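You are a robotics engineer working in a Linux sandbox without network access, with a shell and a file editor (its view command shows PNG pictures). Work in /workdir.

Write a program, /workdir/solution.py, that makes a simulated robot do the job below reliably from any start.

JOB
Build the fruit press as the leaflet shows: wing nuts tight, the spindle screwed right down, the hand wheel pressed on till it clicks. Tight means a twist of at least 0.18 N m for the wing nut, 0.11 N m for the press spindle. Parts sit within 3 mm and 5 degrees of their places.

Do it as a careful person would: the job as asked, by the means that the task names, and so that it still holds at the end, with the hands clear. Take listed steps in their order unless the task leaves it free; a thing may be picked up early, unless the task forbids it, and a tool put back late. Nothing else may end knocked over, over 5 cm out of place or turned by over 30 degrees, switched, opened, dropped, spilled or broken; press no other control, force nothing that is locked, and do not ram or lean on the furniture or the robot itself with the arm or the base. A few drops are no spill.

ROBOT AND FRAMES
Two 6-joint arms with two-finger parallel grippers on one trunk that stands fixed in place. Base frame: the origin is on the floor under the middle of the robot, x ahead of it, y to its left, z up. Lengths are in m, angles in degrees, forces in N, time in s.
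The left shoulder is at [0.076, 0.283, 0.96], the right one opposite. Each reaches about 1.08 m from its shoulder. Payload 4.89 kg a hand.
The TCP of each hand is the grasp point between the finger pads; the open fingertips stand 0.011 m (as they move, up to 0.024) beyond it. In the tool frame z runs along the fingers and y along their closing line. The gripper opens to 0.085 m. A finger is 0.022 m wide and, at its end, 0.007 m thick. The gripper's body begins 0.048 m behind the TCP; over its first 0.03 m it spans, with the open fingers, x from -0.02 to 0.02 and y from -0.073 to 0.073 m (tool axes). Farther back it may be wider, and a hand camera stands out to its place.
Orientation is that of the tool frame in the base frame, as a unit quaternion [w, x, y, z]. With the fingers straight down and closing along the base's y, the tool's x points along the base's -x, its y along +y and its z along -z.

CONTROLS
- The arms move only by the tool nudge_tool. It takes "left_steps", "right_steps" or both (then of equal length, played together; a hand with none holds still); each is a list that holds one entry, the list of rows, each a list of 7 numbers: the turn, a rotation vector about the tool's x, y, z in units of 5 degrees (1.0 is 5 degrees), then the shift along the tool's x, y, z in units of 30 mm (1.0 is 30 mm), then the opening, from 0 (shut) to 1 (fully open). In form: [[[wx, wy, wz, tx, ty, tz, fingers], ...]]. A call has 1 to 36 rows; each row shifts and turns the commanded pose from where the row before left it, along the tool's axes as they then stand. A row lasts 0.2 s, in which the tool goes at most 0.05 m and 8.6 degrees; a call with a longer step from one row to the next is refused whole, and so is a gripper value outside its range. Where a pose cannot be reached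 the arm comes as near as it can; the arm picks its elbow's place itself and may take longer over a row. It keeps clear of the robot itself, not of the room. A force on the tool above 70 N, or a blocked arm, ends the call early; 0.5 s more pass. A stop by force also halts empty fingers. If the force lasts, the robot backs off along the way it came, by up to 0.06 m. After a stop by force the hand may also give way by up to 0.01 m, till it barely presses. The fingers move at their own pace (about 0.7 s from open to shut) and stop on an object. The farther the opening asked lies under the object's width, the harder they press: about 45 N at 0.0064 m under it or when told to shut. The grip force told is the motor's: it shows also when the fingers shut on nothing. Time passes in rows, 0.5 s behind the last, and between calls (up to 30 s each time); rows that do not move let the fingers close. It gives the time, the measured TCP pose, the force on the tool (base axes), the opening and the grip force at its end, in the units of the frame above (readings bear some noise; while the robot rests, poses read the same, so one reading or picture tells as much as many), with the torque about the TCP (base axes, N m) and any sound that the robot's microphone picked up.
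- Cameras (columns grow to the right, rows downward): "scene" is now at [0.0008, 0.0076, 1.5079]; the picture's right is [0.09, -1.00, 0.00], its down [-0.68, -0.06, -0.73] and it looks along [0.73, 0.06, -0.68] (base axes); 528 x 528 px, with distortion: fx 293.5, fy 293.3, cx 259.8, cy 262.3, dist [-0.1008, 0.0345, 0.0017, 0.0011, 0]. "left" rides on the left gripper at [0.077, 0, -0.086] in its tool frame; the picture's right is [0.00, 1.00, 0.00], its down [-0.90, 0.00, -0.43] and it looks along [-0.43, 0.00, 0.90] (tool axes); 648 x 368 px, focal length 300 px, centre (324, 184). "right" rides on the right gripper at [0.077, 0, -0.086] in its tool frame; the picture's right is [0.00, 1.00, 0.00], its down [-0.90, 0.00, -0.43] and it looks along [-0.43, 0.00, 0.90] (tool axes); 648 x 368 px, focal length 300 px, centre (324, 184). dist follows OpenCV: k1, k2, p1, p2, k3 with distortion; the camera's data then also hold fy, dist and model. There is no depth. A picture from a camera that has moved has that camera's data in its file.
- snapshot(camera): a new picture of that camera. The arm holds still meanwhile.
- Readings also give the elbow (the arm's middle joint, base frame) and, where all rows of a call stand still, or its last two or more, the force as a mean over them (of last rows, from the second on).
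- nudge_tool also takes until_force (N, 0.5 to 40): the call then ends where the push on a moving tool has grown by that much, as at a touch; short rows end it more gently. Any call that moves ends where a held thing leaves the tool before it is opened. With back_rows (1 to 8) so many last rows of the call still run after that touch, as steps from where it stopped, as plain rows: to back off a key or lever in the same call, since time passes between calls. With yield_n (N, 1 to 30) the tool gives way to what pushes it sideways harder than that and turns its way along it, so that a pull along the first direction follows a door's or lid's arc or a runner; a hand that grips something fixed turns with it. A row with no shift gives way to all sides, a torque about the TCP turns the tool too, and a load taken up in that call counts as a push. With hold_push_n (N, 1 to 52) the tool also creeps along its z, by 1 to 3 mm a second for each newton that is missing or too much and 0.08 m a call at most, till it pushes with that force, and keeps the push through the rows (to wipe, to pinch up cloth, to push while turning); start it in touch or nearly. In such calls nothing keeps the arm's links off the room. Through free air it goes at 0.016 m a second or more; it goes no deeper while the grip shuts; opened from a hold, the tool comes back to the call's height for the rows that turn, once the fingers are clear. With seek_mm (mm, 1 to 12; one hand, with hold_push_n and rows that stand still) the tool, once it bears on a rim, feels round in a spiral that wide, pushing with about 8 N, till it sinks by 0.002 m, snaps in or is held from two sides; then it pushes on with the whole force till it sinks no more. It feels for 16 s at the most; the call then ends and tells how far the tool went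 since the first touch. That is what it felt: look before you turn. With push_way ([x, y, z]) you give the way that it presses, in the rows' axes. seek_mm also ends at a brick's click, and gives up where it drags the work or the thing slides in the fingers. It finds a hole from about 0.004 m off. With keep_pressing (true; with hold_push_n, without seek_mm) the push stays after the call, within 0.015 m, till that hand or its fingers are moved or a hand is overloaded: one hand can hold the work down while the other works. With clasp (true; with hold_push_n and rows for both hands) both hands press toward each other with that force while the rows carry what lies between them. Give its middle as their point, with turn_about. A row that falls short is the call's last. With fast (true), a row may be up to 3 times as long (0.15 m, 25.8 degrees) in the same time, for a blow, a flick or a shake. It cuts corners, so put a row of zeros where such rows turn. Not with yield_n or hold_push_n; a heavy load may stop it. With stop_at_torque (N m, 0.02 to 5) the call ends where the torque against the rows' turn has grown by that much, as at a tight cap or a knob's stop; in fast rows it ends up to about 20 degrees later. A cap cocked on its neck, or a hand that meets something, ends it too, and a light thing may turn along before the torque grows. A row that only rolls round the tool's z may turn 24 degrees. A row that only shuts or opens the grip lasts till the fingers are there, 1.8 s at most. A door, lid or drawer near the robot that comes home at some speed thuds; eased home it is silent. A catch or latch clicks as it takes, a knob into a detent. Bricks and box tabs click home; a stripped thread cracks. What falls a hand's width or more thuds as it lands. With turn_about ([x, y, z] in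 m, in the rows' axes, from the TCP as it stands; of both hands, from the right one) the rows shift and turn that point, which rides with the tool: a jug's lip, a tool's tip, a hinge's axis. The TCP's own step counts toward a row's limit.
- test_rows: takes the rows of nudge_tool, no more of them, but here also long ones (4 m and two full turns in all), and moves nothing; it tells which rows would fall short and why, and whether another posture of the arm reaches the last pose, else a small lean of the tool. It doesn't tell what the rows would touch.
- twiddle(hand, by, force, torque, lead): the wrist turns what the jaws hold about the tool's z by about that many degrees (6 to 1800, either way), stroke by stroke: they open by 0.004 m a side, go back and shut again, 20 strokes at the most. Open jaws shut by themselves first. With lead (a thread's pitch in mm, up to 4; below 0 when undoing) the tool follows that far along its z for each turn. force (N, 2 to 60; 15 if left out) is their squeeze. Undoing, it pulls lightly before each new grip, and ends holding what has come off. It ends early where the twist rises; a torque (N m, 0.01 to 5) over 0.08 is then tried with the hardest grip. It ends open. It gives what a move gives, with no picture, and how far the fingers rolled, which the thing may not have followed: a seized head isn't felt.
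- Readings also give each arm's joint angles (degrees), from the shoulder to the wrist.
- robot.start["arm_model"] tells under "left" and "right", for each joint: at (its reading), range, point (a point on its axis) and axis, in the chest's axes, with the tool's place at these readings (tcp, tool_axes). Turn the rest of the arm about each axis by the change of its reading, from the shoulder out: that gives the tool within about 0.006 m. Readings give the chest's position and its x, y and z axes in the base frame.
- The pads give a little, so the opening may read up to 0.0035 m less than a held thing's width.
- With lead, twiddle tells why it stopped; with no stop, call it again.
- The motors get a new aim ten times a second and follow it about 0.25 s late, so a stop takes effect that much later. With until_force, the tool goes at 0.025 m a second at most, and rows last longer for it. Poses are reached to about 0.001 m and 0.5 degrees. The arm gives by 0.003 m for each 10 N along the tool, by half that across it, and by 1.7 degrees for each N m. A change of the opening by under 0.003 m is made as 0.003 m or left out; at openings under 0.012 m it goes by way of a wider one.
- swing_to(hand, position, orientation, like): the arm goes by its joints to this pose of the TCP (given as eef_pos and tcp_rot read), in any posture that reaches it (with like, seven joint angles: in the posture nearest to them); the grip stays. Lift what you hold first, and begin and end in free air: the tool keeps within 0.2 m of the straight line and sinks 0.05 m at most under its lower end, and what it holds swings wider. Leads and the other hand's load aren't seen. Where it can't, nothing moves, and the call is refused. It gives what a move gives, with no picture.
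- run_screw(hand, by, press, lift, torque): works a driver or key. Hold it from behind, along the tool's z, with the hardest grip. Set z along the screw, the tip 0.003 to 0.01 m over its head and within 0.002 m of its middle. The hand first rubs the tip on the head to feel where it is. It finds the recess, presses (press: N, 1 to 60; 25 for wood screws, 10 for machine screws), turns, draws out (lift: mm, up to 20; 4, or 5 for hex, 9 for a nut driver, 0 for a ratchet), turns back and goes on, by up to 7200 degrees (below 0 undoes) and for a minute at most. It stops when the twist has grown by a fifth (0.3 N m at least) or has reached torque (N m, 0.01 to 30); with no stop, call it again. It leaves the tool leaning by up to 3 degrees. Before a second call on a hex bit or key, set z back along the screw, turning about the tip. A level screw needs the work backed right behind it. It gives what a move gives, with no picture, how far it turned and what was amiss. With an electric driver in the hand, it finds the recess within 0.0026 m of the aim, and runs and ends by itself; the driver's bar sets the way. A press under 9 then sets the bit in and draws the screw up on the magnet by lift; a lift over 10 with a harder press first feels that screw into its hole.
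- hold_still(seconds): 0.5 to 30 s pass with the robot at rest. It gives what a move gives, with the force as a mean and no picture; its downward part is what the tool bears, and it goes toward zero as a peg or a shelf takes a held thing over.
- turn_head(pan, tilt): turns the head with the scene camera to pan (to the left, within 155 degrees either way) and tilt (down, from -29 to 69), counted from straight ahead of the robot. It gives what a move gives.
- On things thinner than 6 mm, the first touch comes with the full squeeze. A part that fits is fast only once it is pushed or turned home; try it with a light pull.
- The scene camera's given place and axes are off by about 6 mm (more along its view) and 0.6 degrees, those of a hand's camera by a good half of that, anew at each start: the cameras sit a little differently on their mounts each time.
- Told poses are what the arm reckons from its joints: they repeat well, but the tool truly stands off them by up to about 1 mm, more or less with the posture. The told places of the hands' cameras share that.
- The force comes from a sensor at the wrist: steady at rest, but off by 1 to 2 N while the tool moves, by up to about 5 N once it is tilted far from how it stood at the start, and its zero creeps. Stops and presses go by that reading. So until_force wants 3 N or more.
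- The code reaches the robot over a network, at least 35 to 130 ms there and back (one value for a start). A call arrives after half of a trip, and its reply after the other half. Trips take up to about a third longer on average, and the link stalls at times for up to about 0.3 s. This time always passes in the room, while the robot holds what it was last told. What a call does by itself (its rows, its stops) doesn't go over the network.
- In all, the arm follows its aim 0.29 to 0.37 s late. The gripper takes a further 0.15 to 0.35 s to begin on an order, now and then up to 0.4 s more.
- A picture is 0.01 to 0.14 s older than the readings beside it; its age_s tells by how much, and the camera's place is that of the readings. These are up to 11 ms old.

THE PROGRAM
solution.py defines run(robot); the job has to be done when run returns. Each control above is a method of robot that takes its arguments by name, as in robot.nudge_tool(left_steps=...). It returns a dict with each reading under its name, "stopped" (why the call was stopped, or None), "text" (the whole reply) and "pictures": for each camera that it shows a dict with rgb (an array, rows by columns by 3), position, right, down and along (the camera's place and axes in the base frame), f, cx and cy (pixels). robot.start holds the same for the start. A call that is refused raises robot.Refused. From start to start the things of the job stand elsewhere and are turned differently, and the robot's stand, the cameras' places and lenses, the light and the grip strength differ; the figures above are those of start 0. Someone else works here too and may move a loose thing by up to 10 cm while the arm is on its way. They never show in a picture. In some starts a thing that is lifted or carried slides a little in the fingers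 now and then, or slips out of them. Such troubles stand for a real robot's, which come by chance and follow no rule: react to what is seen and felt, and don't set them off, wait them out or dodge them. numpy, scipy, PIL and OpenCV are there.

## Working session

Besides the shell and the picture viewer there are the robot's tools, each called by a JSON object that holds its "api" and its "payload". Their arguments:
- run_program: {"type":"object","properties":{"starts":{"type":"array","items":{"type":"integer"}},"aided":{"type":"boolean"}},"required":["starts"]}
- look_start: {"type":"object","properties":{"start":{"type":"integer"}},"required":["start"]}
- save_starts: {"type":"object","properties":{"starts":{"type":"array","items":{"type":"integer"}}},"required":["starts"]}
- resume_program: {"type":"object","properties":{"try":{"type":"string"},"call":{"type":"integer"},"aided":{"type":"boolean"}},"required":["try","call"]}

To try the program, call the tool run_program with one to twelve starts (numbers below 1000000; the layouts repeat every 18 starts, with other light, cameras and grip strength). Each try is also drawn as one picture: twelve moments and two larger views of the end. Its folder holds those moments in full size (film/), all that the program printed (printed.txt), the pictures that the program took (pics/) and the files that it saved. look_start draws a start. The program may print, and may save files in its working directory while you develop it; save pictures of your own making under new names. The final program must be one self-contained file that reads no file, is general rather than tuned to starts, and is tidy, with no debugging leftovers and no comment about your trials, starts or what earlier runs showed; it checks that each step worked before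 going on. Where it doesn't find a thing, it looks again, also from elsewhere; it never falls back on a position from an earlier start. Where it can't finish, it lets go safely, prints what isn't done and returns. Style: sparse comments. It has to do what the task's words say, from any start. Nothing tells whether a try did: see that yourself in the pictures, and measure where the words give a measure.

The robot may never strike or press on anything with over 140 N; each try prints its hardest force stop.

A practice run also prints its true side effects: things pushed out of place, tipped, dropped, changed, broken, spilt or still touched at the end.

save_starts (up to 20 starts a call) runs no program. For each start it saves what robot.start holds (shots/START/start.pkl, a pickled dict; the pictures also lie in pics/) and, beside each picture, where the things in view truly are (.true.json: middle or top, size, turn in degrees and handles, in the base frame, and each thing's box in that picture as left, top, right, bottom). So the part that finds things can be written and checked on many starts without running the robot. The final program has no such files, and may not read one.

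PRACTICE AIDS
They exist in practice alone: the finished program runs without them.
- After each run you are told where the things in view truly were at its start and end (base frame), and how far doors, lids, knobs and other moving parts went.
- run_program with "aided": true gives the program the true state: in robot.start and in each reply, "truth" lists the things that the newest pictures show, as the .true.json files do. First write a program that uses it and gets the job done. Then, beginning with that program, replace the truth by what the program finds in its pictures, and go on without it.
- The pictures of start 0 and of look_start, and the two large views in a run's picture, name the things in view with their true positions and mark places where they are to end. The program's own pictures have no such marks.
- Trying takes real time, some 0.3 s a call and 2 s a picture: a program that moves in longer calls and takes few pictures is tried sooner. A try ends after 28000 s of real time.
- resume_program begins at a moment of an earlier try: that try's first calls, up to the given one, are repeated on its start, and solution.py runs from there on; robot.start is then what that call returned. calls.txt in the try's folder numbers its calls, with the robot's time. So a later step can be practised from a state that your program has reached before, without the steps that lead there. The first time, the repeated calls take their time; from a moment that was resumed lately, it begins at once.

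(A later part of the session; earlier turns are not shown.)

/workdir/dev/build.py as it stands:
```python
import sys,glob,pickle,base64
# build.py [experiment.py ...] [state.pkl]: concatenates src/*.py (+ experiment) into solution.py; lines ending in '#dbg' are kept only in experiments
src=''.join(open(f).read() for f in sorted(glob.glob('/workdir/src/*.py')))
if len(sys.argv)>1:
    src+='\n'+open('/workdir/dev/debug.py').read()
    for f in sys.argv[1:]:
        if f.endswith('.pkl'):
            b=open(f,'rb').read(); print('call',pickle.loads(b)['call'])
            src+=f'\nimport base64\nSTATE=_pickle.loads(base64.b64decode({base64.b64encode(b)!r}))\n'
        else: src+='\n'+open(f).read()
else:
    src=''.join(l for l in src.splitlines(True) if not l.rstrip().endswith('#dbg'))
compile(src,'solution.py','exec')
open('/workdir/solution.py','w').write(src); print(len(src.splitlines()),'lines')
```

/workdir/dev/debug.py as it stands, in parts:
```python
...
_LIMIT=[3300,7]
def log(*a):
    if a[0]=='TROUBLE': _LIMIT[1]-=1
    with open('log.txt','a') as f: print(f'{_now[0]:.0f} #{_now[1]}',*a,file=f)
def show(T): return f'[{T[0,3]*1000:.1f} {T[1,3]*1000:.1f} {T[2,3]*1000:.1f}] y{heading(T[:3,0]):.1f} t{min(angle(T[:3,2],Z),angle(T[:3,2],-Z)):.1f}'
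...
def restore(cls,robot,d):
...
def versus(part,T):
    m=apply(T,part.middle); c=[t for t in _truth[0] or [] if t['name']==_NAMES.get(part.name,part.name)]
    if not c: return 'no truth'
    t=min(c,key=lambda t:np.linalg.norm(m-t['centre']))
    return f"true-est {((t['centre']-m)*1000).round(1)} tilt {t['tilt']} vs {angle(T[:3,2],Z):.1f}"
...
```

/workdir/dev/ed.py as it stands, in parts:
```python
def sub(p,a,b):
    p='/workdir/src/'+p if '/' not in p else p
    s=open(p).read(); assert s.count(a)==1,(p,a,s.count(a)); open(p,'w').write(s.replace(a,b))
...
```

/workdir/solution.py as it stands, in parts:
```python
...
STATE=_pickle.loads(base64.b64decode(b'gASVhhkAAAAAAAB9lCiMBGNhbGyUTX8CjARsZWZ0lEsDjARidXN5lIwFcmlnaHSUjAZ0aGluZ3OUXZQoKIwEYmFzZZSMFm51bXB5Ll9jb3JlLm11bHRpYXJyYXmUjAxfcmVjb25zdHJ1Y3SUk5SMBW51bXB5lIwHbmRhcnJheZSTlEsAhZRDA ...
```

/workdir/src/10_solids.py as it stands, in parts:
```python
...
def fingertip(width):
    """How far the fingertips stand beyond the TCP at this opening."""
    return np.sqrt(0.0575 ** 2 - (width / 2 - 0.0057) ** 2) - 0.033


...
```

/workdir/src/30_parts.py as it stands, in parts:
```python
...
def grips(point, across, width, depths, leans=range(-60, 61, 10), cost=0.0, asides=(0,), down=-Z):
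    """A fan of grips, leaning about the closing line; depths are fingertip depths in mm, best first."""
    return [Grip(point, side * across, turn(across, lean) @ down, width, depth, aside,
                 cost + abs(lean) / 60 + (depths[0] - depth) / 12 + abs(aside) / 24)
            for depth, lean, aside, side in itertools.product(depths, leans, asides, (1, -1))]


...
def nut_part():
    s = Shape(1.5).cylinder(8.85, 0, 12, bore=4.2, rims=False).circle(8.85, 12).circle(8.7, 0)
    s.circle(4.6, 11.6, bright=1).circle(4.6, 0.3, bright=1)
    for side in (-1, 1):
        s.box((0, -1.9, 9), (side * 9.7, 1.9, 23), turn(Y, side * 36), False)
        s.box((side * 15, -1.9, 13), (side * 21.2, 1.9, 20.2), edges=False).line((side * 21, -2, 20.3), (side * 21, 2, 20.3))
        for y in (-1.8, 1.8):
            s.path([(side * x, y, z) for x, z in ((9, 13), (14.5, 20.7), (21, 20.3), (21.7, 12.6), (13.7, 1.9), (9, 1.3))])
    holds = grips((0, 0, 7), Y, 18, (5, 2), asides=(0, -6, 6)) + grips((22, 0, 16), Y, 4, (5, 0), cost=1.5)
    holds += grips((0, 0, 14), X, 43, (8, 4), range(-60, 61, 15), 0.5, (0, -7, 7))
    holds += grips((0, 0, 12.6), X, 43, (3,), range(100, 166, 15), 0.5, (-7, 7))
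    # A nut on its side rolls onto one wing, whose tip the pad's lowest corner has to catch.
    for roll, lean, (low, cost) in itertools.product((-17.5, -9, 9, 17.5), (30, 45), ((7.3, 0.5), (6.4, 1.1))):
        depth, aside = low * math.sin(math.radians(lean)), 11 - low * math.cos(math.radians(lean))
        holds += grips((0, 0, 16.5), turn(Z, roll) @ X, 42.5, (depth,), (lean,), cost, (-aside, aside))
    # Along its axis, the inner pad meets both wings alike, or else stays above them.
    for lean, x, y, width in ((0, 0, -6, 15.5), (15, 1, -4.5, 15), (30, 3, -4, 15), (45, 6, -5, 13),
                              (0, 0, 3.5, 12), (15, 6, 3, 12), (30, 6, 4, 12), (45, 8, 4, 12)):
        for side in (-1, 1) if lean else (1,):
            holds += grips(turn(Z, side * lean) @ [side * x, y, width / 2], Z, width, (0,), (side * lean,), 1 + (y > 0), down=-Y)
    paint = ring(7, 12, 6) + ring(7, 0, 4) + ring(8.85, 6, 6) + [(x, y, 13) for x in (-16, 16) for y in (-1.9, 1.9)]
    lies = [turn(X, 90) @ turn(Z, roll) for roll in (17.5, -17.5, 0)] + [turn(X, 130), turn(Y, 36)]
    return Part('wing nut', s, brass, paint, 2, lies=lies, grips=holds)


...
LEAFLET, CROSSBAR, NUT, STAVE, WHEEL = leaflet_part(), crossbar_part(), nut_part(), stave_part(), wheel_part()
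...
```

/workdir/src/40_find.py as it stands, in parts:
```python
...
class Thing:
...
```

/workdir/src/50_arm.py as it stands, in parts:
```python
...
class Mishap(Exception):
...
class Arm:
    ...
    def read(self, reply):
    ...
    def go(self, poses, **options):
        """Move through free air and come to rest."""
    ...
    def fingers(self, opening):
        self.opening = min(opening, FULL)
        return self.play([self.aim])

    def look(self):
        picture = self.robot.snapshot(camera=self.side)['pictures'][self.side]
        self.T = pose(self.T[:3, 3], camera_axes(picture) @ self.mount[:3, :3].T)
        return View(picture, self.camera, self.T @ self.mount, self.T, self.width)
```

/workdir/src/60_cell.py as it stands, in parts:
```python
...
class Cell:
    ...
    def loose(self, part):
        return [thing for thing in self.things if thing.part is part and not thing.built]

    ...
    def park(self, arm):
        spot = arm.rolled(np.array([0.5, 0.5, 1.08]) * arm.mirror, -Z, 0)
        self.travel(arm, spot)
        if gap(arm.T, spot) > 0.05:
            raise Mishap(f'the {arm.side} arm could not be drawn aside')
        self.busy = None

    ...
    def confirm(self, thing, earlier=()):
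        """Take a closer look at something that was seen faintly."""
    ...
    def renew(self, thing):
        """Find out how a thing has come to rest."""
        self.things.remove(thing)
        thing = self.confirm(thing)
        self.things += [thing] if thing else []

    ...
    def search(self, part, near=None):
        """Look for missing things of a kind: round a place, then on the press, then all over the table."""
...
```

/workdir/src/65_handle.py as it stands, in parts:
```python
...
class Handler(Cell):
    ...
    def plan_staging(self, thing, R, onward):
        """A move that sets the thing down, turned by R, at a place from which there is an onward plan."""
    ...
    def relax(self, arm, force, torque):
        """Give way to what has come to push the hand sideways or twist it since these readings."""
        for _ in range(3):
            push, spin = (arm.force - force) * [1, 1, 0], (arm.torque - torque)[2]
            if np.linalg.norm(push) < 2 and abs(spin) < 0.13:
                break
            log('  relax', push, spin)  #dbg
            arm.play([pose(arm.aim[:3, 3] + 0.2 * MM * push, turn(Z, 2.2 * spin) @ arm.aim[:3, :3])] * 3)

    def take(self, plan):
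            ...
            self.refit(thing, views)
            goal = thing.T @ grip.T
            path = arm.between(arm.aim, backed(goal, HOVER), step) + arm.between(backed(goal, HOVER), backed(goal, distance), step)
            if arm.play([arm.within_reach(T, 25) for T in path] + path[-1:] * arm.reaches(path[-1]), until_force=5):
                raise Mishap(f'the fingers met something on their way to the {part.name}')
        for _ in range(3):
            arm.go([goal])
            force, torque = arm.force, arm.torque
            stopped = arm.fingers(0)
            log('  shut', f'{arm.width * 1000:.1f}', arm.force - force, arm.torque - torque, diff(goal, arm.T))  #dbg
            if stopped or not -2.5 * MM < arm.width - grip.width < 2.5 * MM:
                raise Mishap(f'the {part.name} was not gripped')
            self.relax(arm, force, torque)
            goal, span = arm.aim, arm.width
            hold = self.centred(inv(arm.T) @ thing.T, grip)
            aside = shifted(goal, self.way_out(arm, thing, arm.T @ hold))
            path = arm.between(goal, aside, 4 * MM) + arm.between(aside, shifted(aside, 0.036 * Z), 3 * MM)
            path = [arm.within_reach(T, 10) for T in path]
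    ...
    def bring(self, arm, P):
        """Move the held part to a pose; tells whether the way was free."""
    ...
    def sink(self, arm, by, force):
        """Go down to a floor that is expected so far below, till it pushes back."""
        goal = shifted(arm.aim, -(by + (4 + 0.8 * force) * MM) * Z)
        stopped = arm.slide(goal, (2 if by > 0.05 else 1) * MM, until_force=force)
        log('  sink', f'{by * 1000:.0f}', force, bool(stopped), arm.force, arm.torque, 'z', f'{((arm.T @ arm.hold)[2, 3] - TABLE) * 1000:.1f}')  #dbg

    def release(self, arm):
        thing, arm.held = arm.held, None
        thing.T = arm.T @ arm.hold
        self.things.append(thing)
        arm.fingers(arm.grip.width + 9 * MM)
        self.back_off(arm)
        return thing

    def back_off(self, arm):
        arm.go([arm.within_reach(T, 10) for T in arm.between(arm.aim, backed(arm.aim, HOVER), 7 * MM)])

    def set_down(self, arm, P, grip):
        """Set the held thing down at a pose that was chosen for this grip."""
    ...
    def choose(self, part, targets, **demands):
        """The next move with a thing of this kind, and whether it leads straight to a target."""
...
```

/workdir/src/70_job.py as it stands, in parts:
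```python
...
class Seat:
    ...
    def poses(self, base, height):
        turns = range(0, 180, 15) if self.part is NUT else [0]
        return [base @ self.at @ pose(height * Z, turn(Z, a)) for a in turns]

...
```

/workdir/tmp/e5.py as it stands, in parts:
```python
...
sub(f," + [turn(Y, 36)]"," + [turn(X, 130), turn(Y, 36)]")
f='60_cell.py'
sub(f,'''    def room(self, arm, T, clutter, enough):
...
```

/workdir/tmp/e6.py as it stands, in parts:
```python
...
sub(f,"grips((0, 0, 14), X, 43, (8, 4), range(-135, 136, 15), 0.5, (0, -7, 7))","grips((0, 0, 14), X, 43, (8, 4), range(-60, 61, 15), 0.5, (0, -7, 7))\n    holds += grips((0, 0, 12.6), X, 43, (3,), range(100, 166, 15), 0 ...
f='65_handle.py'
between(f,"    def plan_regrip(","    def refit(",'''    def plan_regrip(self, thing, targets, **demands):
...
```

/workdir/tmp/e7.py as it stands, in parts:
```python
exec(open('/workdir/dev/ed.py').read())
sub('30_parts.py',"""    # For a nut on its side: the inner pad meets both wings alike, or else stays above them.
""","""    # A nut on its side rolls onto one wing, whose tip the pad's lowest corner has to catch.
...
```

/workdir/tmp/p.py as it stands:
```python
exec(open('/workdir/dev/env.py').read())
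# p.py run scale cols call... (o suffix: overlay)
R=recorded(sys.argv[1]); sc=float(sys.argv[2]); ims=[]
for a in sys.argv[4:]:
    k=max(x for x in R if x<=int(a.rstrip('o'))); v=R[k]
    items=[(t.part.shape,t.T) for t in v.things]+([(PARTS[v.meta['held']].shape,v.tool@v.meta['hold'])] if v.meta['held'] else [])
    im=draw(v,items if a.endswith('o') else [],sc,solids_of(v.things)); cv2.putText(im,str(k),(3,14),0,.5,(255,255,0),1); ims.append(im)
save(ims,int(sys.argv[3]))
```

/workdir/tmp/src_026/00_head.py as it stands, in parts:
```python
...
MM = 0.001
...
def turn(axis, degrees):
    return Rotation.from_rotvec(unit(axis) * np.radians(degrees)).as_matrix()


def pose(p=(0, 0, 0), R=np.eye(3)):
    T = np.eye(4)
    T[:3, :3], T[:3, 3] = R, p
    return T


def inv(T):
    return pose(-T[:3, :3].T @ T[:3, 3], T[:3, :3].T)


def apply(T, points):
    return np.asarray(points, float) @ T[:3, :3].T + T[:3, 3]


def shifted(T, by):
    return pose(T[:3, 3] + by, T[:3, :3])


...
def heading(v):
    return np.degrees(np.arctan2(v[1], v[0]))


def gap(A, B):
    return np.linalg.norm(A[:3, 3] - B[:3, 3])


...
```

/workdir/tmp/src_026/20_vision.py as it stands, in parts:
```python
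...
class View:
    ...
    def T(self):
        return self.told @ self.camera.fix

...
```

{"api": "resume_program", "payload": {"try": "026_start9", "call": 639, "aided": true}}

```text
start 9: the program ran to its end; ended at 2200 s after 280 calls; force stops 0; side effects: none; picture: runs/029_start9/film.png
truly, at the start (base frame, m): press base middle [0.829, 0.114, 0.834], turned -92.0 degrees; oak stave middle [0.745, 0.531, 0.797], turned -90.0 degrees; oak stave middle [0.745, 0.478, 0.797], turned -90.0 degrees; oak stave middle [0.675, 0.552, 0.787], turned 41.0 degrees; oak stave middle [0.674, 0.073, 0.787], turned -28.0 degrees; oak stave middle [0.682, 0.342, 0.787], turned -85.0 degrees; oak stave middle [0.764, 0.576, 0.787], turned 167.0 degrees; oak stave middle [0.71, 0.597, 0.787], turned 164.0 degrees; oak stave middle [0.81, 0.425, 0.797], turned -90.0 degrees; oak stave middle [0.863, 0.276, 0.787], turned 149.0 degrees; oak stave middle [0.712, 0.347, 0.797], turned 85.0 degrees; pulp strainer middle [0.681, -0.135, 0.785], turned -175.0 degrees; top hoop middle [0.908, 0.47, 0.76], turned -90.0 degrees; pressing plate middle [0.731, -0.274, 0.787], turned -90.0 degrees; crossbar middle [0.917, -0.2, 0.776], turned -90.0 degrees; spacer tube middle [0.875, 0.335, 0.802], turned -90.0 degrees
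truly, at the end (base frame, m): press base middle [0.829, 0.114, 0.834], turned -92.0 degrees; oak stave middle [0.893, 0.148, 0.825], turned 124.0 degrees; oak stave middle [0.819, 0.056, 0.825], turned -20.0 degrees; oak stave middle [0.903, 0.112, 0.825], turned -92.0 degrees; oak stave middle [0.792, 0.152, 0.825], turned 52.0 degrees; oak stave middle [0.862, 0.172, 0.825], turned 160.0 degrees; oak stave middle [0.89, 0.075, 0.825], turned -128.0 degrees; oak stave middle [0.779, 0.116, 0.825], turned -92.0 degrees; oak stave middle [0.79, 0.079, 0.825], turned -56.0 degrees; pulp strainer middle [0.841, 0.114, 0.813], turned -161.0 degrees; top hoop middle [0.841, 0.113, 0.869], turned -124.0 degrees; pressing plate middle [0.842, 0.113, 0.851], turned -137.0 degrees; crossbar middle [0.842, 0.114, 0.911], turned -92.0 degrees; spacer tube middle [0.837, 0.005, 0.844], turned 43.0 degrees; spacer tube middle [0.845, 0.222, 0.844], turned -93.0 degrees; wing nut middle [0.845, 0.221, 0.928], turned 98.0 degrees
EXC RuntimeError('test limit')
```

```bash
cd /workdir; grep -vE "trim|newest" $(ls -d runs/* | tail -1)/log.txt | cut -c1-170 | tail -n +8 | head -60
```

```text
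1598 #683 plan wing nut stage left 6.36 w12 [808.4 -47.2 777.7] y8.8 t12.9 -> [761.1 -99.4 787.6] y60.0 t12.5
1616 #685   refit wing nut 0.73 0.73 | 0.86 0.85 [-0.1  -0.03  0.  ] [-0.   -0.   -0.05] [-0.36 -0.07  0.01] [ 0.02 -0.06 -0.82]
1620 #687   refit wing nut 0.68 0.69 | 0.82 0.83 [-0.22  0.03  0.03] [-0.01 -0.01 -0.07] [-0.31  0.01  0.22] [-0.1  -0.13 -0.42]
1626 #690   shut 12.1 [ 0.  -0.2 -0.1] [ 0.02 -0.01  0.01] [-0.29 -0.03  0.07] [-0.07 -0.1  -0.01]
1630 #691   lifted 12.1 False [-0.1 -0.7 -0.8] [ 0.14 -0.02  0.  ]
1630 #692   hold 0.70 | 0.85 0.85 0.85 n100 [0.08 0.08 0.3 ] [-0.04  0.2   0.12] true-est [0.1 0.8 0.8] tilt 90 vs 90.4
1646 #695   hold 0.59 | 0.72 0.77 0.79 n100 [-0.06  0.04  0.18] [-0.03  0.02  0.15] true-est [-0.1  1.   0.9] tilt 89 vs 89.8
1650 #697   bring [-0.09 -0.29 -0.57] [ 0.04 -0.26  0.  ]
1653 #698    resync left [-1.29  0.2   6.2 ] [-0.04  0.26 -0.  ] stopped in row 10 (left hand): the force on the tool changed by as much as was asked; the comma [ 0.5 -0.
1653 #698   sink 5 3 True [ 0.5 -0.6  1.1] [0.08 0.03 0.  ] z 18.2
1686 #711   confirm wing nut [767.2 -101.5 758.3] y-119.7 t89.5 0.51 true-est [-1.4  0.5  0.8] tilt 90 vs 90.5
1686 #711 plan wing nut stage right 3.94 w42 [740.5 -86.7 772.3] y-32.0 t60.5 -> [728.8 -100.2 780.4] y-167.5 t30.0
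1698 #713   refit wing nut 0.52 0.56 | 0.62 0.65 [ 0.53 -0.2   0.08] [-0.01  0.01  0.05] [ 0.9  -0.15 -0.09] [-0.15  0.17  0.68]
1702 #715   refit wing nut 0.57 0.60 | 0.68 0.70 [ 0.03 -0.06 -0.  ] [-0.01  0.02  0.11] [ 0.26  0.02 -0.26] [-0.16  0.49  0.64]
1709 #718    resync right [-0.21 -0.13  0.21] [-0.01 -0.   -0.05] stopped in row 1 (right hand): the held thing left the tool; the commanded pose is now the meas [-1.3  0
1709 #718   shut 0.0 [-1.   0.1  0. ] [ 0.02 -0.05  0.06] [-0.21 -0.13  0.21] [-0.01 -0.   -0.05]
1709 #718 TROUBLE Mishap('the wing nut was not gripped')
1765 #746   found 0 tray [807.3 -199.4 739.3] y-0.1 t0.2 0.49
1765 #746   found 0 hand wheel [841.5 -274.7 750.8] y0.0 t0.8 0.44
1787 #754   confirm hand wheel [841.9 -275.0 750.8] y0.0 t0.2 0.61 true-est [-0.8 -0.  -1.4] tilt 0 vs 0.2
1787 #754   found 0 spindle [841.2 -180.2 750.5] y-0.0 t0.7 0.43
1804 #762   confirm spindle [842.3 -180.8 750.4] y0.0 t0.4 0.55 true-est [-0.6  0.5  0.1] tilt 0 vs 0.4
1804 #762   found 1 wing nut [786.2 -110.8 758.9] y-53.2 t87.7 0.42
1835 #770   confirm wing nut [786.8 -111.8 758.9] y-54.5 t89.2 0.47 true-est [-0.5 -0.4  0.3] tilt 90 vs 90.8
1835 #770 plan wing nut stage left 3.58 w42 [761.9 -129.5 771.9] y34.5 t60.8 -> [762.5 -118.0 780.4] y137.5 t30.0
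1859 #773    resync left [-1.93  3.99 24.2 ] [-1.14 -0.14  0.34]  [ 0.8 -2.3 -0.6]
1859 #774   refit wing nut 0.49 0.55 | 0.63 0.65 [-0.5  -0.36 -0.09] [ 0.01  0.01 -0.04] [-0.68 -0.87 -0.07] [ 0.02  0.11 -1.16]
1860 #775    resync left [-47.59 -28.51  56.04] [-1.14 -0.04  0.55]  [ 0.8 -2.1 -0.7]
1860 #776   refit wing nut 0.52 0.55 | 0.63 0.65 [-0.21 -0.15 -0.04] [ 0.01  0.02 -0.12] [-0.13 -0.42 -0.07] [ 0.05  0.18 -1.06]
1867 #777    resync left [-66.52 -42.1   69.16] [-1.14 -0.04  0.65]  [ 0.8 -2.3 -0.5]
1868 #778    resync left [-79.33 -51.18  77.96] [-1.16 -0.06  0.67]  [ 0.9 -2.2 -0.7]
1869 #779    resync left [-79.33 -51.18  77.96] [-1.16 -0.06  0.67]  [ 1.  -2.2 -0.6]
1870 #780   shut 0.0 [ 0.   0.5 -0.5] [ 0.01 -0.07 -0.04] [-79.33 -51.18  77.96] [-1.01 -0.01  0.63]
1870 #780 TROUBLE Mishap('the wing nut was not gripped')
1934 #810   found 0 tray [807.8 -199.8 739.5] y-0.3 t0.4 0.46
1934 #810   found 0 spindle [842.2 -178.3 750.3] y0.0 t0.4 0.48
1934 #810   found 0 hand wheel [841.4 -275.0 751.1] y0.0 t0.5 0.44
1956 #818   confirm hand wheel [842.0 -275.1 751.0] y0.0 t0.3 0.64 true-est [-0.9  0.  -1.6] tilt 0 vs 0.3
1956 #818   found 1 wing nut [786.8 -111.2 759.1] y-53.4 t88.8 0.38
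1984 #826   confirm wing nut [787.1 -112.0 758.9] y-55.1 t89.0 0.48 true-est [-0.8 -0.3  0.3] tilt 90 vs 91.0
1984 #826 plan wing nut stage left 4.37 w42 [762.0 -129.5 771.8] y32.9 t61.0 -> [744.7 -124.2 780.4] y167.5 t30.0
2009 #828    resync left [-0.26 10.35  2.41] [-1.77 -0.68  1.34]  [ 0.3 -2.1 -1.4]
2011 #830   refit wing nut 0.58 0.60 | 0.69 0.69 [-0.6  -0.36 -0.12] [0.   0.   0.01] [-0.73 -0.75 -0.1 ] [ 0.05  0.1  -0.83]
2015 #832   refit wing nut 0.59 0.60 | 0.71 0.72 [-0.21 -0.06 -0.04] [ 0.01  0.02 -0.09] [-0.06 -0.13 -0.23] [ 0.05  0.27 -0.56]
2022 #835   shut 42.9 [ 0.  -0.3 -0.3] [ 0.03 -0.03  0.01] [ 0.7  -0.13  0.57] [ 0.22  0.23 -0.01]
2026 #836   lifted 42.9 False [ 0.8  0.1 -0.6] [0.03 0.01 0.03]
2026 #837   hold 0.58 | 0.78 0.78 0.78 n169 [-0.14  0.48  0.58] [-0.07  0.27  0.06] true-est [-0.2  0.   0.1] tilt 90 vs 91.3
2040 #840   hold 0.61 | 0.76 0.76 0.76 n169 [-0.17 -0.03  0.04] [-0.01 -0.05 -0.03] true-est [-0.4  0.3  0.9] tilt 1 vs 0.3
2045 #843   bring [ 1.3  -0.1  -0.11] [0.09 0.28 0.13]
2047 #844    resync left [0.3 0.2 6.4] [0. 0. 0.] stopped in row 8 (left hand): the force on the tool changed by as much as was asked; the comman [-0.8 -0.1  0.3]
2047 #844   sink 5 3 True [-0.8 -0.1  0.3] [ 0.02 -0.17  0.01] z 10.1
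2050 #846 plan wing nut  left 0.33 w18 [757.8 -127.1 779.4] y-120.0 t0.0 -> [844.6 220.9 952.0] y178.3 t0.0
2056 #848   refit wing nut 0.53 0.59 | 0.72 0.75 [-1.63  0.34 -0.03] [-0.01 -0.   -0.03] [-2.02  0.43 -0.03] [-0.11 -0.25  1.38]
2060 #850   refit wing nut 0.55 0.58 | 0.72 0.73 [-0.28 -0.17 -0.03] [ 0.01 -0.01  0.07] [-0.3  -0.17 -0.06] [ 0.26 -0.35  0.98]
2067 #853   shut 18.0 [-0.3  0.1  0.3] [ 0.   -0.02 -0.01] [0.36 0.39 0.66] [ 0.03  0.17 -0.03]
2071 #854   lifted 18.0 False [ 0.5  0.2 -0.5] [-0.02  0.12 -0.05]
2071 #855   hold 0.47 | 0.63 0.64 0.65 n147 [-0.36  0.16  0.38] [ 0.03  0.86 -0.47] true-est [-0.3  0.3  1.1] tilt 0 vs 0.8
2079 #858   hold 0.61 | 0.79 0.79 0.79 n147 [-0.16 -0.01  0.14] [ 0.02  0.03 -0.33] no truth
2079 #858   base 0.54 0.57 n228 [-0.27 -0.2  -0.  ] [ 0.   -0.   -0.03] [-0.31 -0.14 -0.  ] [ 0.   -0.    1.23]
2081 #859   bring [-0.15  0.28 -0.59] [ 0.23 -0.16  0.05]
```

```bash
cd /workdir; sed -n '1,12p' runs/029_start9/calls.txt | cut -c1-200; grep -nE "^ *(77[0-9]|82[6-9]|71[4-8]|13[0-9]) " runs/029_start9/calls.txt | cut -c1-200 | head; grep -vE "newest" runs/029_start9/log.txt | cut -c1-170 | tail -22;  python tmp/p.py 029_start9 1 2 715o 774 832o 837o
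```

```text
1 5.9 s nudge_tool
2 9.0 s nudge_tool
3 13.9 s nudge_tool
4 14.0 s snapshot
5 16.7 s nudge_tool
6 16.8 s snapshot
7 19.7 s nudge_tool
8 19.8 s snapshot
9 28.0 s nudge_tool
10 35.9 s nudge_tool
11 36.8 s nudge_tool
12 36.9 s snapshot
130:130 337.0 s snapshot
131:131 343.2 s nudge_tool
132:132 349.4 s nudge_tool
133:133 349.4 s snapshot
134:134 351.5 s nudge_tool
135:135 352.6 s nudge_tool
136:136 353.7 s nudge_tool
137:137 353.8 s snapshot
138:138 355.0 s nudge_tool
139:139 356.1 s nudge_tool
       ~~~~^^
  File "solution.py", line 2012, in <lambda>
    self.persist(lambda: self.complete(seat), seat)
                         ~~~~~~~~~~~~~^^^^^^
  File "solution.py", line 1990, in complete
    return (seat.thing.built or self.inspect(seat)) and (seat.finish is None or seat.finish(seat))
                                                                                ~~~~~~~~~~~^^^^^^
  File "solution.py", line 1915, in run_nut
    arm.fingers(fork)
    ~~~~~~~~~~~^^^^^^
  File "solution.py", line 1013, in fingers
    return self.play([self.aim])
           ~~~~~~~~~^^^^^^^^^^^^
  File "solution.py", line 971, in play
    stopped = self.read(self.robot.nudge_tool(**{self.side + '_steps': [rows]}, **options))['stopped']
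                        ~~~~~~~~~~~~~~~~~~~~~^^^^^^^^^^^^^^^^^^^^^^^^^^^^^^^^^^^^^^^^^^^^^
  File "solution.py", line 2054, in g
    if _now[0]>_LIMIT[0] or _LIMIT[1]<0: raise RuntimeError('test limit')
                                         ^^^^^^^^^^^^^^^^^^^^^^^^^^^^^^^^
RuntimeError: test limit

2200 #919 cpu 115.317558287
```

View /workdir/tmp/a.png

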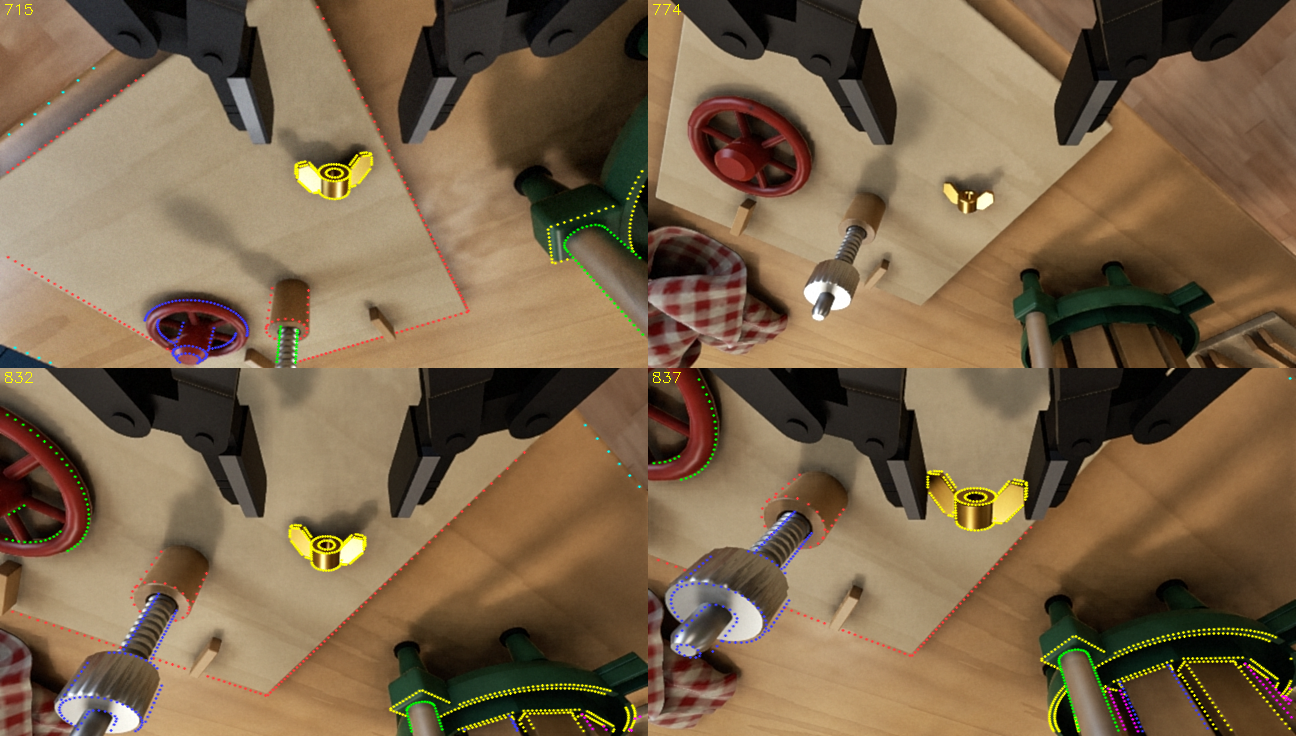

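View /workdir/runs/029_start9/film.png

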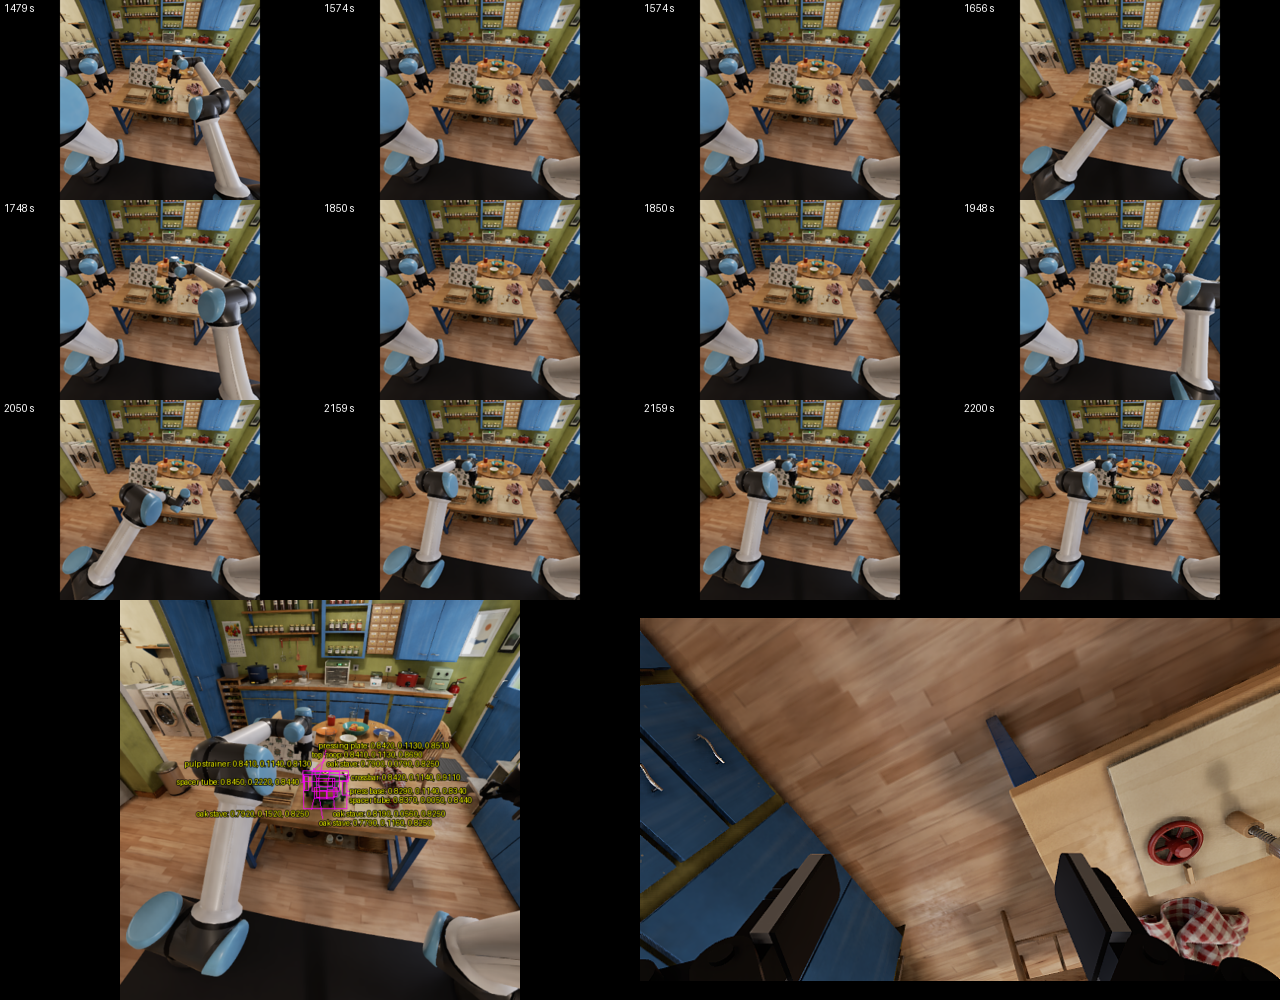

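```bash
cd /workdir; cat > tmp/e8.py <<'E'
exec(open('/workdir/dev/ed.py').read())
sub('60_cell.py',"np.array([0.5, 0.5, 1.08])","np.array([0.46, 0.52, 1.22])")
sub('65_handle.py',"""        for _ in range(3):
            arm.go([goal])
""","""        if gap(arm.T, goal) > 6 * MM:
            raise Mishap(f'the arm does not get to the {part.name}')
        for _ in range(3):
            arm.go([goal])
""")
E
python tmp/e8.py
cat > tmp/e_tip.py <<'E'
@guarded
def run(robot):
    _LIMIT[:]=[3000,20]; job=restore(Job,robot,STATE)
    job.things=[t for t in job.things if t.part is not NUT or t.built]
    nut=job.confirm(Thing(NUT,pose([.8097,-.0529,.7494],turn(Z,-172.1)@turn(X,90)))); job.things.append(nut)
    seat=job.seats[0]
    plan,d=job.choose(NUT,seat.poses(job.base.T,seat.rest),entry=.0045,grips=seat.grips)
    job.take(plan); job.set_down(plan.arm,plan.target,plan.grip)
    def made(A,low):
        out=[]
        for roll in (-17.5,17.5):
            depth, aside = low * .5, 11 - low * .866
            out+=grips((0,0,A), turn(Z, roll) @ X, 42.5, (depth,), (30,), 0, (-aside, aside))
        return [g for g in out if abs(apply(inv(pose(R=turn(Z,heading(g.T[:3,1])))),g.T[:3,3]+g.T[:3,2]*fingertip(.0425))[2]-(A-5.5)*MM)<MM]
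    for A,h in [(16.5,1.5),(13.5,1.5),(19.5,1.5),(10.5,1.5),(16.5,2.7),(13.5,2.7),(10.5,2.7),(13.5,3.7),(16.5,0.5),(13.5,0.5)]:
        if not job.loose(NUT): job.search(NUT,nut.middle)
        nut=job.loose(NUT)[0]; log('TRIAL',A,h,show(nut.T),nut.T[2,:3],versus(NUT,nut.T))
        plan=job.plan(nut,[nut.T],grips=made(A,6.4))
        if plan is None:
            log('no plan'); plan=job.plan_staging(nut,NUT.lies[0],lambda P:job.plan(nut,[P],grips=made(A,6.4),at=P,limit=4))
            job.take(plan); job.set_down(plan.arm,plan.target,plan.grip); nut=job.loose(NUT)[0]
            plan=job.plan(nut,[nut.T],grips=made(A,6.4))
            if plan is None: continue
        g=copy.copy(plan.grip); g.T=shifted(g.T,plan.source[:3,:3].T@Z*(h-2.45)*MM); plan.grip=g; arm=plan.arm
        log('plan',arm.side,show(plan.source@g.T))
        try:
            job.take(plan); log('RESULT ok',A,h)
            P=arm.source; job.bring(arm,shifted(P,5*MM*Z)); job.sink(arm,5*MM,3); job.release(arm); nut.T=P
        except Mishap as e:
            log('RESULT',A,h,e); arm.held=None; arm.fingers(.06); job.back_off(arm)
        job.failed=[]; job.renew(nut)
E
python dev/build.py tmp/e_tip.py runs/026_start9/state_17.pkl
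```

```text
call 639
2143 lines
```

{"api": "resume_program", "payload": {"try": "026_start9", "call": 639, "aided": true}}

```text
start 9: the program ran to its end; ended at 1698 s after 79 calls; force stops 0; side effects: none; picture: runs/030_start9/film.png
truly, at the start (base frame, m): press base middle [0.829, 0.114, 0.834], turned -92.0 degrees; oak stave middle [0.745, 0.531, 0.797], turned -90.0 degrees; oak stave middle [0.745, 0.478, 0.797], turned -90.0 degrees; oak stave middle [0.675, 0.552, 0.787], turned 41.0 degrees; oak stave middle [0.674, 0.073, 0.787], turned -28.0 degrees; oak stave middle [0.682, 0.342, 0.787], turned -85.0 degrees; oak stave middle [0.764, 0.576, 0.787], turned 167.0 degrees; oak stave middle [0.71, 0.597, 0.787], turned 164.0 degrees; oak stave middle [0.81, 0.425, 0.797], turned -90.0 degrees; oak stave middle [0.863, 0.276, 0.787], turned 149.0 degrees; oak stave middle [0.712, 0.347, 0.797], turned 85.0 degrees; pulp strainer middle [0.681, -0.135, 0.785], turned -175.0 degrees; top hoop middle [0.908, 0.47, 0.76], turned -90.0 degrees; pressing plate middle [0.731, -0.274, 0.787], turned -90.0 degrees; crossbar middle [0.917, -0.2, 0.776], turned -90.0 degrees; spacer tube middle [0.875, 0.335, 0.802], turned -90.0 degrees
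truly, at the end (base frame, m): press base middle [0.829, 0.114, 0.834], turned -92.0 degrees; oak stave middle [0.82, 0.055, 0.825], turned -20.0 degrees; oak stave middle [0.793, 0.152, 0.825], turned 52.0 degrees; oak stave middle [0.779, 0.116, 0.825], turned -92.0 degrees; oak stave middle [0.79, 0.079, 0.825], turned -56.0 degrees; pulp strainer middle [0.841, 0.114, 0.813], turned -161.0 degrees; top hoop middle [0.841, 0.113, 0.869], turned -125.0 degrees; pressing plate middle [0.842, 0.113, 0.851], turned -138.0 degrees; crossbar middle [0.842, 0.114, 0.911], turned -92.0 degrees; spacer tube middle [0.837, 0.005, 0.844], turned 43.0 degrees; spacer tube middle [0.845, 0.222, 0.844], turned -93.0 degrees; wing nut middle [0.834, -0.144, 0.76], turned 142.0 degrees; wing nut middle [0.837, 0.005, 0.925], turned -114.0 degrees; press spindle middle [0.842, -0.18, 0.803], turned -90.0 degrees; hand wheel middle [0.841, -0.275, 0.764], turned -90.0 degrees; press parts board middle [0.807, -0.199, 0.762], turned -90.0 degrees
EXC AttributeError("'NoneType' object has no attribute 'arm'")
```

```bash
cd /workdir; grep -E "TRIAL|RESULT|shut|lifted|plan|hold|Error|line" $(ls -d runs/* | tail -1)/log.txt | cut -c1-170 | head -70
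```

```text
1541 #659   shut 12.1 [ 0.  -0.4  0.2] [0.03 0.   0.  ] [-0.48 -0.11  0.31] [-0.01  0.3  -0.16]
1545 #660   lifted 12.1 False [ 0.5 -0.4 -1.1] [ 0.08  0.03 -0.02]
1545 #661   hold 0.72 | 0.86 0.85 0.86 n100 [-0.19  0.11  0.18] [-0.01  0.18  0.05] true-est [0.8 1.5 0.8] tilt 90 vs 91.7
1554 #664   hold 0.52 | 0.75 0.79 0.75 n100 [ 0.08 -0.18 -0.03] [0.   0.02 0.08] true-est [-0.   0.8  0.6] tilt 88 vs 90.0
1597 #681 TRIAL 16.5 1.5 [794.2 -119.6 758.2] y-150.1 t89.4 [0.3  0.95 0.01] true-est [-1.2  0.9  0.7] tilt 90 vs 89.4
1597 #681 plan right [779.3 -93.4 771.9] y-59.9 t59.4
1621 #688   shut 0.0 [-0.2  0.7  0.4] [-0.02  0.   -0.02] [0.17 0.91 0.2 ] [ 0.33 -0.3  -0.21]
1621 #688 RESULT 16.5 1.5 the wing nut was not gripped
1646 #699 TRIAL 13.5 1.5 [826.4 -138.0 750.1] y34.6 t0.1 [-0. -0.  1.] true-est [-0.4  0.  -0.2] tilt 0 vs 0.1
1646 #699 plan right [815.1 -129.2 776.5] y-37.8 t30.0
1674 #707   shut 4.0 [-0.2  0.6  5.1] [-0.01  0.09 -0.08] [-0.28  0.55  3.64] [-0.15 -0.05  0.08]
1674 #707 RESULT 13.5 1.5 the wing nut was not gripped
1697 #718 TRIAL 19.5 1.5 [834.7 -144.4 749.5] y141.1 t0.8 [ 0.01 -0.    1.  ] true-est [-0.8  0.5  0.4] tilt 0 vs 0.8
1697 #718 no plan
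  File "solution.py", line 2086, in run
  File "solution.py", line 2130, in run
    job.take(plan); job.set_down(plan.arm,plan.target,plan.grip); nut=job.loose(NUT)[0]
  File "solution.py", line 1463, in take
    arm, thing, grip, part = plan.arm, plan.thing, plan.grip, plan.thing.part
AttributeError: 'NoneType' object has no attribute 'arm'
```

```bash
cd /workdir; python - <<'E'
s=open('tmp/e_tip.py').read()
s=s.replace("    for A,h in [","""    _f=Arm.fingers
    def fingers(arm,o):
        if o==0 and STEP[0]:
            for w in (47,44,41,38):
                _f(arm,w*MM); arm.look(); log('  step',w,f'{arm.width*1000:.1f}',arm.reply[arm.side+'_gripper_force'],arm.force,versus(NUT,nut.T))
        return _f(arm,o)
    Arm.fingers=fingers; STEP=[0]
    for A,h in [""")
s=s.replace("[(16.5,1.5),(13.5,1.5),(19.5,1.5),(10.5,1.5),(16.5,2.7),(13.5,2.7),(10.5,2.7),(13.5,3.7),(16.5,0.5),(13.5,0.5)]","[(16.5,1.5),(13.5,1.5),(16.5,0.3),(13.5,0.3),(11,1.5)]")
s=s.replace("plan=job.plan(nut,[nut.T],grips=made(A,6.4))\n        if plan is None:","plan=job.plan(nut,[nut.T],grips=made(A,6.4)) if nut.upright<.2 else None; STEP[0]=0\n        if plan is None:")
s=s.replace("        g=copy.copy","        STEP[0]=1; g=copy.copy")
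s=s.replace(",limit=4))",",limit=6))")
open('tmp/e_tip.py','w').write(s)
E
python dev/build.py tmp/e_tip.py runs/026_start9/state_17.pkl
```

```text
call 639
2150 lines
```

{"api": "resume_program", "payload": {"try": "026_start9", "call": 639, "aided": true}}

```text
start 9: the program ran to its end; ended at 1935 s after 198 calls; force stops 0; side effects: none; picture: runs/031_start9/film.png
truly, at the start (base frame, m): press base middle [0.829, 0.114, 0.834], turned -92.0 degrees; oak stave middle [0.745, 0.531, 0.797], turned -90.0 degrees; oak stave middle [0.745, 0.478, 0.797], turned -90.0 degrees; oak stave middle [0.675, 0.552, 0.787], turned 41.0 degrees; oak stave middle [0.674, 0.073, 0.787], turned -28.0 degrees; oak stave middle [0.682, 0.342, 0.787], turned -85.0 degrees; oak stave middle [0.764, 0.576, 0.787], turned 167.0 degrees; oak stave middle [0.71, 0.597, 0.787], turned 164.0 degrees; oak stave middle [0.81, 0.425, 0.797], turned -90.0 degrees; oak stave middle [0.863, 0.276, 0.787], turned 149.0 degrees; oak stave middle [0.712, 0.347, 0.797], turned 85.0 degrees; pulp strainer middle [0.681, -0.135, 0.785], turned -175.0 degrees; top hoop middle [0.908, 0.47, 0.76], turned -90.0 degrees; pressing plate middle [0.731, -0.274, 0.787], turned -90.0 degrees; crossbar middle [0.917, -0.2, 0.776], turned -90.0 degrees; spacer tube middle [0.875, 0.335, 0.802], turned -90.0 degrees
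truly, at the end (base frame, m): press base middle [0.829, 0.114, 0.834], turned -92.0 degrees; oak stave middle [0.82, 0.055, 0.825], turned -20.0 degrees; oak stave middle [0.793, 0.152, 0.825], turned 52.0 degrees; oak stave middle [0.779, 0.116, 0.825], turned -92.0 degrees; oak stave middle [0.79, 0.079, 0.825], turned -56.0 degrees; pulp strainer middle [0.841, 0.114, 0.813], turned -161.0 degrees; top hoop middle [0.841, 0.113, 0.869], turned -125.0 degrees; pressing plate middle [0.842, 0.113, 0.851], turned -138.0 degrees; crossbar middle [0.842, 0.114, 0.911], turned -92.0 degrees; spacer tube middle [0.837, 0.005, 0.844], turned 43.0 degrees; spacer tube middle [0.845, 0.222, 0.844], turned -93.0 degrees; wing nut middle [0.788, -0.11, 0.759], turned 28.0 degrees; wing nut middle [0.837, 0.005, 0.925], turned -114.0 degrees; press spindle middle [0.842, -0.18, 0.803], turned -90.0 degrees; hand wheel middle [0.841, -0.275, 0.764], turned -90.0 degrees; press parts board middle [0.807, -0.199, 0.762], turned -90.0 degrees
```

```bash
cd /workdir; grep -E "TRIAL|RESULT|shut|step|plan|Error|line" $(ls -d runs/* | tail -1)/log.txt | cut -c1-170 | head -70
```

```text
1542 #659   shut 12.1 [-0.4 -0.2 -0.2] [ 0.03 -0.07  0.02] [-1.37 -0.62  1.64] [-0.42  0.1   0.15]
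1594 #679 TRIAL 16.5 1.5 [794.1 -119.9 758.1] y-149.9 t89.1 [0.31 0.95 0.02] true-est [-1.1  1.1  0.7] tilt 90 vs 89.1
1594 #679 plan right [779.2 -93.7 772.0] y-59.8 t59.1
1618 #687   step 47 47.3 0.1 [0.6 0.1 0. ] true-est [-1.2  1.4  0.7] tilt 90 vs 89.1
1620 #689   step 44 44.0 0.0 [ 0.3  0.1 -0.3] true-est [-0.2  1.4  0.7] tilt 90 vs 89.1
1622 #691   step 41 50.8 0.8 [ 0.7  0.2 -0.1] true-est [-0.2  1.4  0.7] tilt 90 vs 89.1
1623 #693   step 38 42.5 16.7 [ 0.7  0.2 -0.2] true-est [-0.2  1.4  0.7] tilt 90 vs 89.1
1624 #694   shut 42.5 [ 0.4  0.5 -0.2] [-0.05  0.02 -0.06] [0.22 1.09 0.1 ] [-0.01  0.18 -0.12]
1628 #696 RESULT ok 16.5 1.5
1658 #709 TRIAL 13.5 1.5 [794.5 -120.0 758.0] y30.3 t89.3 [-0.29 -0.96  0.01] true-est [-0.5  0.3  0.9] tilt 90 vs 89.3
1658 #709 plan right [780.7 -96.6 771.7] y-61.2 t59.3
1686 #718   step 47 47.3 0.1 [ 0.5 -0.7 -0.5] true-est [-0.6  1.   0.8] tilt 90 vs 89.3
1687 #720   step 44 44.4 0.0 [ 0.8  0.1 -0.6] true-est [-1.6  1.  -0.2] tilt 90 vs 89.3
1689 #722   step 41 43.1 17.3 [ 0.8  0.2 -0.3] true-est [-0.6  1.   0.8] tilt 90 vs 89.3
1690 #724   step 38 43.1 22.3 [ 0.3 -0.4 -0.3] true-est [-0.6  1.   0.8] tilt 90 vs 89.3
1692 #725   shut 43.1 [0.1 0.2 0.1] [-0.01  0.01 -0.01] [ 0.29 -0.2  -0.18] [ 0.13  0.56 -0.09]
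1696 #727 RESULT ok 13.5 1.5
1726 #741 TRIAL 16.5 0.3 [794.1 -120.0 758.0] y29.4 t89.5 [-0.3  -0.96  0.01] true-est [-1.1  1.1  0.9] tilt 90 vs 89.5
1726 #741 plan right [779.2 -93.6 770.4] y-61.3 t59.5
1754 #750   step 47 46.9 0.0 [0.5 0.3 0.7] true-est [-1.3  0.6 -0.1] tilt 90 vs 89.5
1755 #752   step 44 44.4 1.0 [-0.6 -0.3  2.6] true-est [-0.3  1.6 -0.1] tilt 90 vs 89.5
1757 #754   step 41 44.4 0.0 [ 1.7 -0.3  2. ] true-est [ 0.7  1.6 -0.1] tilt 90 vs 89.5
1758 #756   step 38 42.5 20.2 [0.6 1.1 2.5] true-est [ 0.7  0.6 -0.1] tilt 91 vs 89.5
1760 #757   shut 42.5 [-1.9 -0.7  2.9] [-0.16 -0.03  0.04] [ 1.15 -0.5   0.63] [-0.22  0.07  0.02]
1767 #761 RESULT ok 16.5 0.3
1796 #774 TRIAL 13.5 0.3 [794.4 -119.8 758.4] y28.4 t89.2 [-0.3  -0.95  0.01] true-est [-0.6  0.9  0.5] tilt 90 vs 89.2
1796 #774 plan right [781.6 -95.8 770.9] y-61.7 t59.2
1824 #783   step 47 47.3 0.3 [1.4 0.6 0.6] true-est [-0.6  1.1 -0.5] tilt 90 vs 89.2
1826 #785   step 44 44.4 0.3 [1.  0.7 1.7] true-est [-0.6  1.1 -0.5] tilt 90 vs 89.2
1827 #787   step 41 42.9 42.0 [ 2.1 -0.1  2.9] true-est [-0.6  1.1 -0.5] tilt 90 vs 89.2
1829 #789   step 38 42.9 17.5 [1.5 1.4 1.6] true-est [-0.6  0.1 -0.5] tilt 90 vs 89.2
1831 #790   shut 42.9 [ 0.1 -0.3  2.4] [-0.13 -0.04 -0.05] [0.18 0.   0.44] [-0.   -0.23  0.38]
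1834 #792 RESULT ok 13.5 0.3
1865 #805 TRIAL 11 1.5 [794.5 -119.4 757.7] y28.2 t88.6 [-0.3  -0.95  0.02] true-est [-0.8  0.5  1.1] tilt 90 vs 88.6
1865 #805 plan right [783.1 -97.7 771.6] y-62.4 t58.6
1894 #814   step 47 47.3 0.2 [0.  0.7 0.3] true-est [-1.9  1.2  0. ] tilt 90 vs 88.6
1895 #816   step 44 43.1 0.7 [ 0.  -0.5  2.6] true-est [-0.9  1.2  0. ] tilt 90 vs 88.6
1897 #818   step 41 42.9 42.3 [1.5 0.  3. ] true-est [-1.9  1.2  0. ] tilt 90 vs 88.6
1898 #820   step 38 42.9 17.6 [ 0.6 -0.2  2.7] true-est [-0.9  1.2  0. ] tilt 90 vs 88.6
1900 #821   shut 42.9 [0.9 0.  2.7] [-0.07 -0.04 -0.04] [ 0.11  0.04 -0.29] [-0.38 -0.19 -0.58]
1904 #823 RESULT ok 11 1.5
```

```bash
cd /workdir; cat > tmp/e9.py <<'E'
exec(open('/workdir/dev/ed.py').read())
sub('30_parts.py',"""    for roll, lean, (low, cost) in itertools.product((-17.5, -9, 9, 17.5), (30, 45), ((7.3, 0.5), (6.4, 1.1))):
""","""    for roll, (lean, z), (low, cost) in itertools.product((-17.5, -9, 9, 17.5), ((30, 14), (45, 16.5)), ((7.3, 0.5), (6.4, 1.1))):
""")
sub('30_parts.py',"grips((0, 0, 16.5), turn(Z, roll) @ X","grips((0, 0, z), turn(Z, roll) @ X")
sub('65_handle.py',"""            stopped = arm.fingers(0)
""","""            for slack in (4, 1, -4) if part is NUT and grip.width > 0.04 else ():
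                arm.fingers(grip.width + slack * MM)
            stopped = arm.fingers(0)
""")
E
python tmp/e9.py; cat tmp/full.py; cat tmp/l.sh; sed -i 's/^_LIMIT=.*/_LIMIT=[3600,7]/' dev/debug.py; python dev/build.py tmp/full.py; cp -r src tmp/src_032
```

```text
_run=run
@guarded
def run(robot):
    if 'STATE' in globals():
        job=restore(Job,robot,STATE); Job.survey=lambda s:None; globals()['Job']=lambda robot:job
    _run(robot)
#!/bin/bash
# l.sh RUN : digest of logs
for d in /workdir/runs/$1_*; do echo "== $(basename $d) $(grep -c checkpoint $d/log.txt) cps, last: $(tail -2 $d/log.txt | head -1 | cut -c1-80)"; grep -E "TROUBLE|NOT SEATED|Traceback|Error|relocated|scattered" $d/log.txt | cut -c1-${2:-150} | head -${3:-12}; done
2117 lines
```

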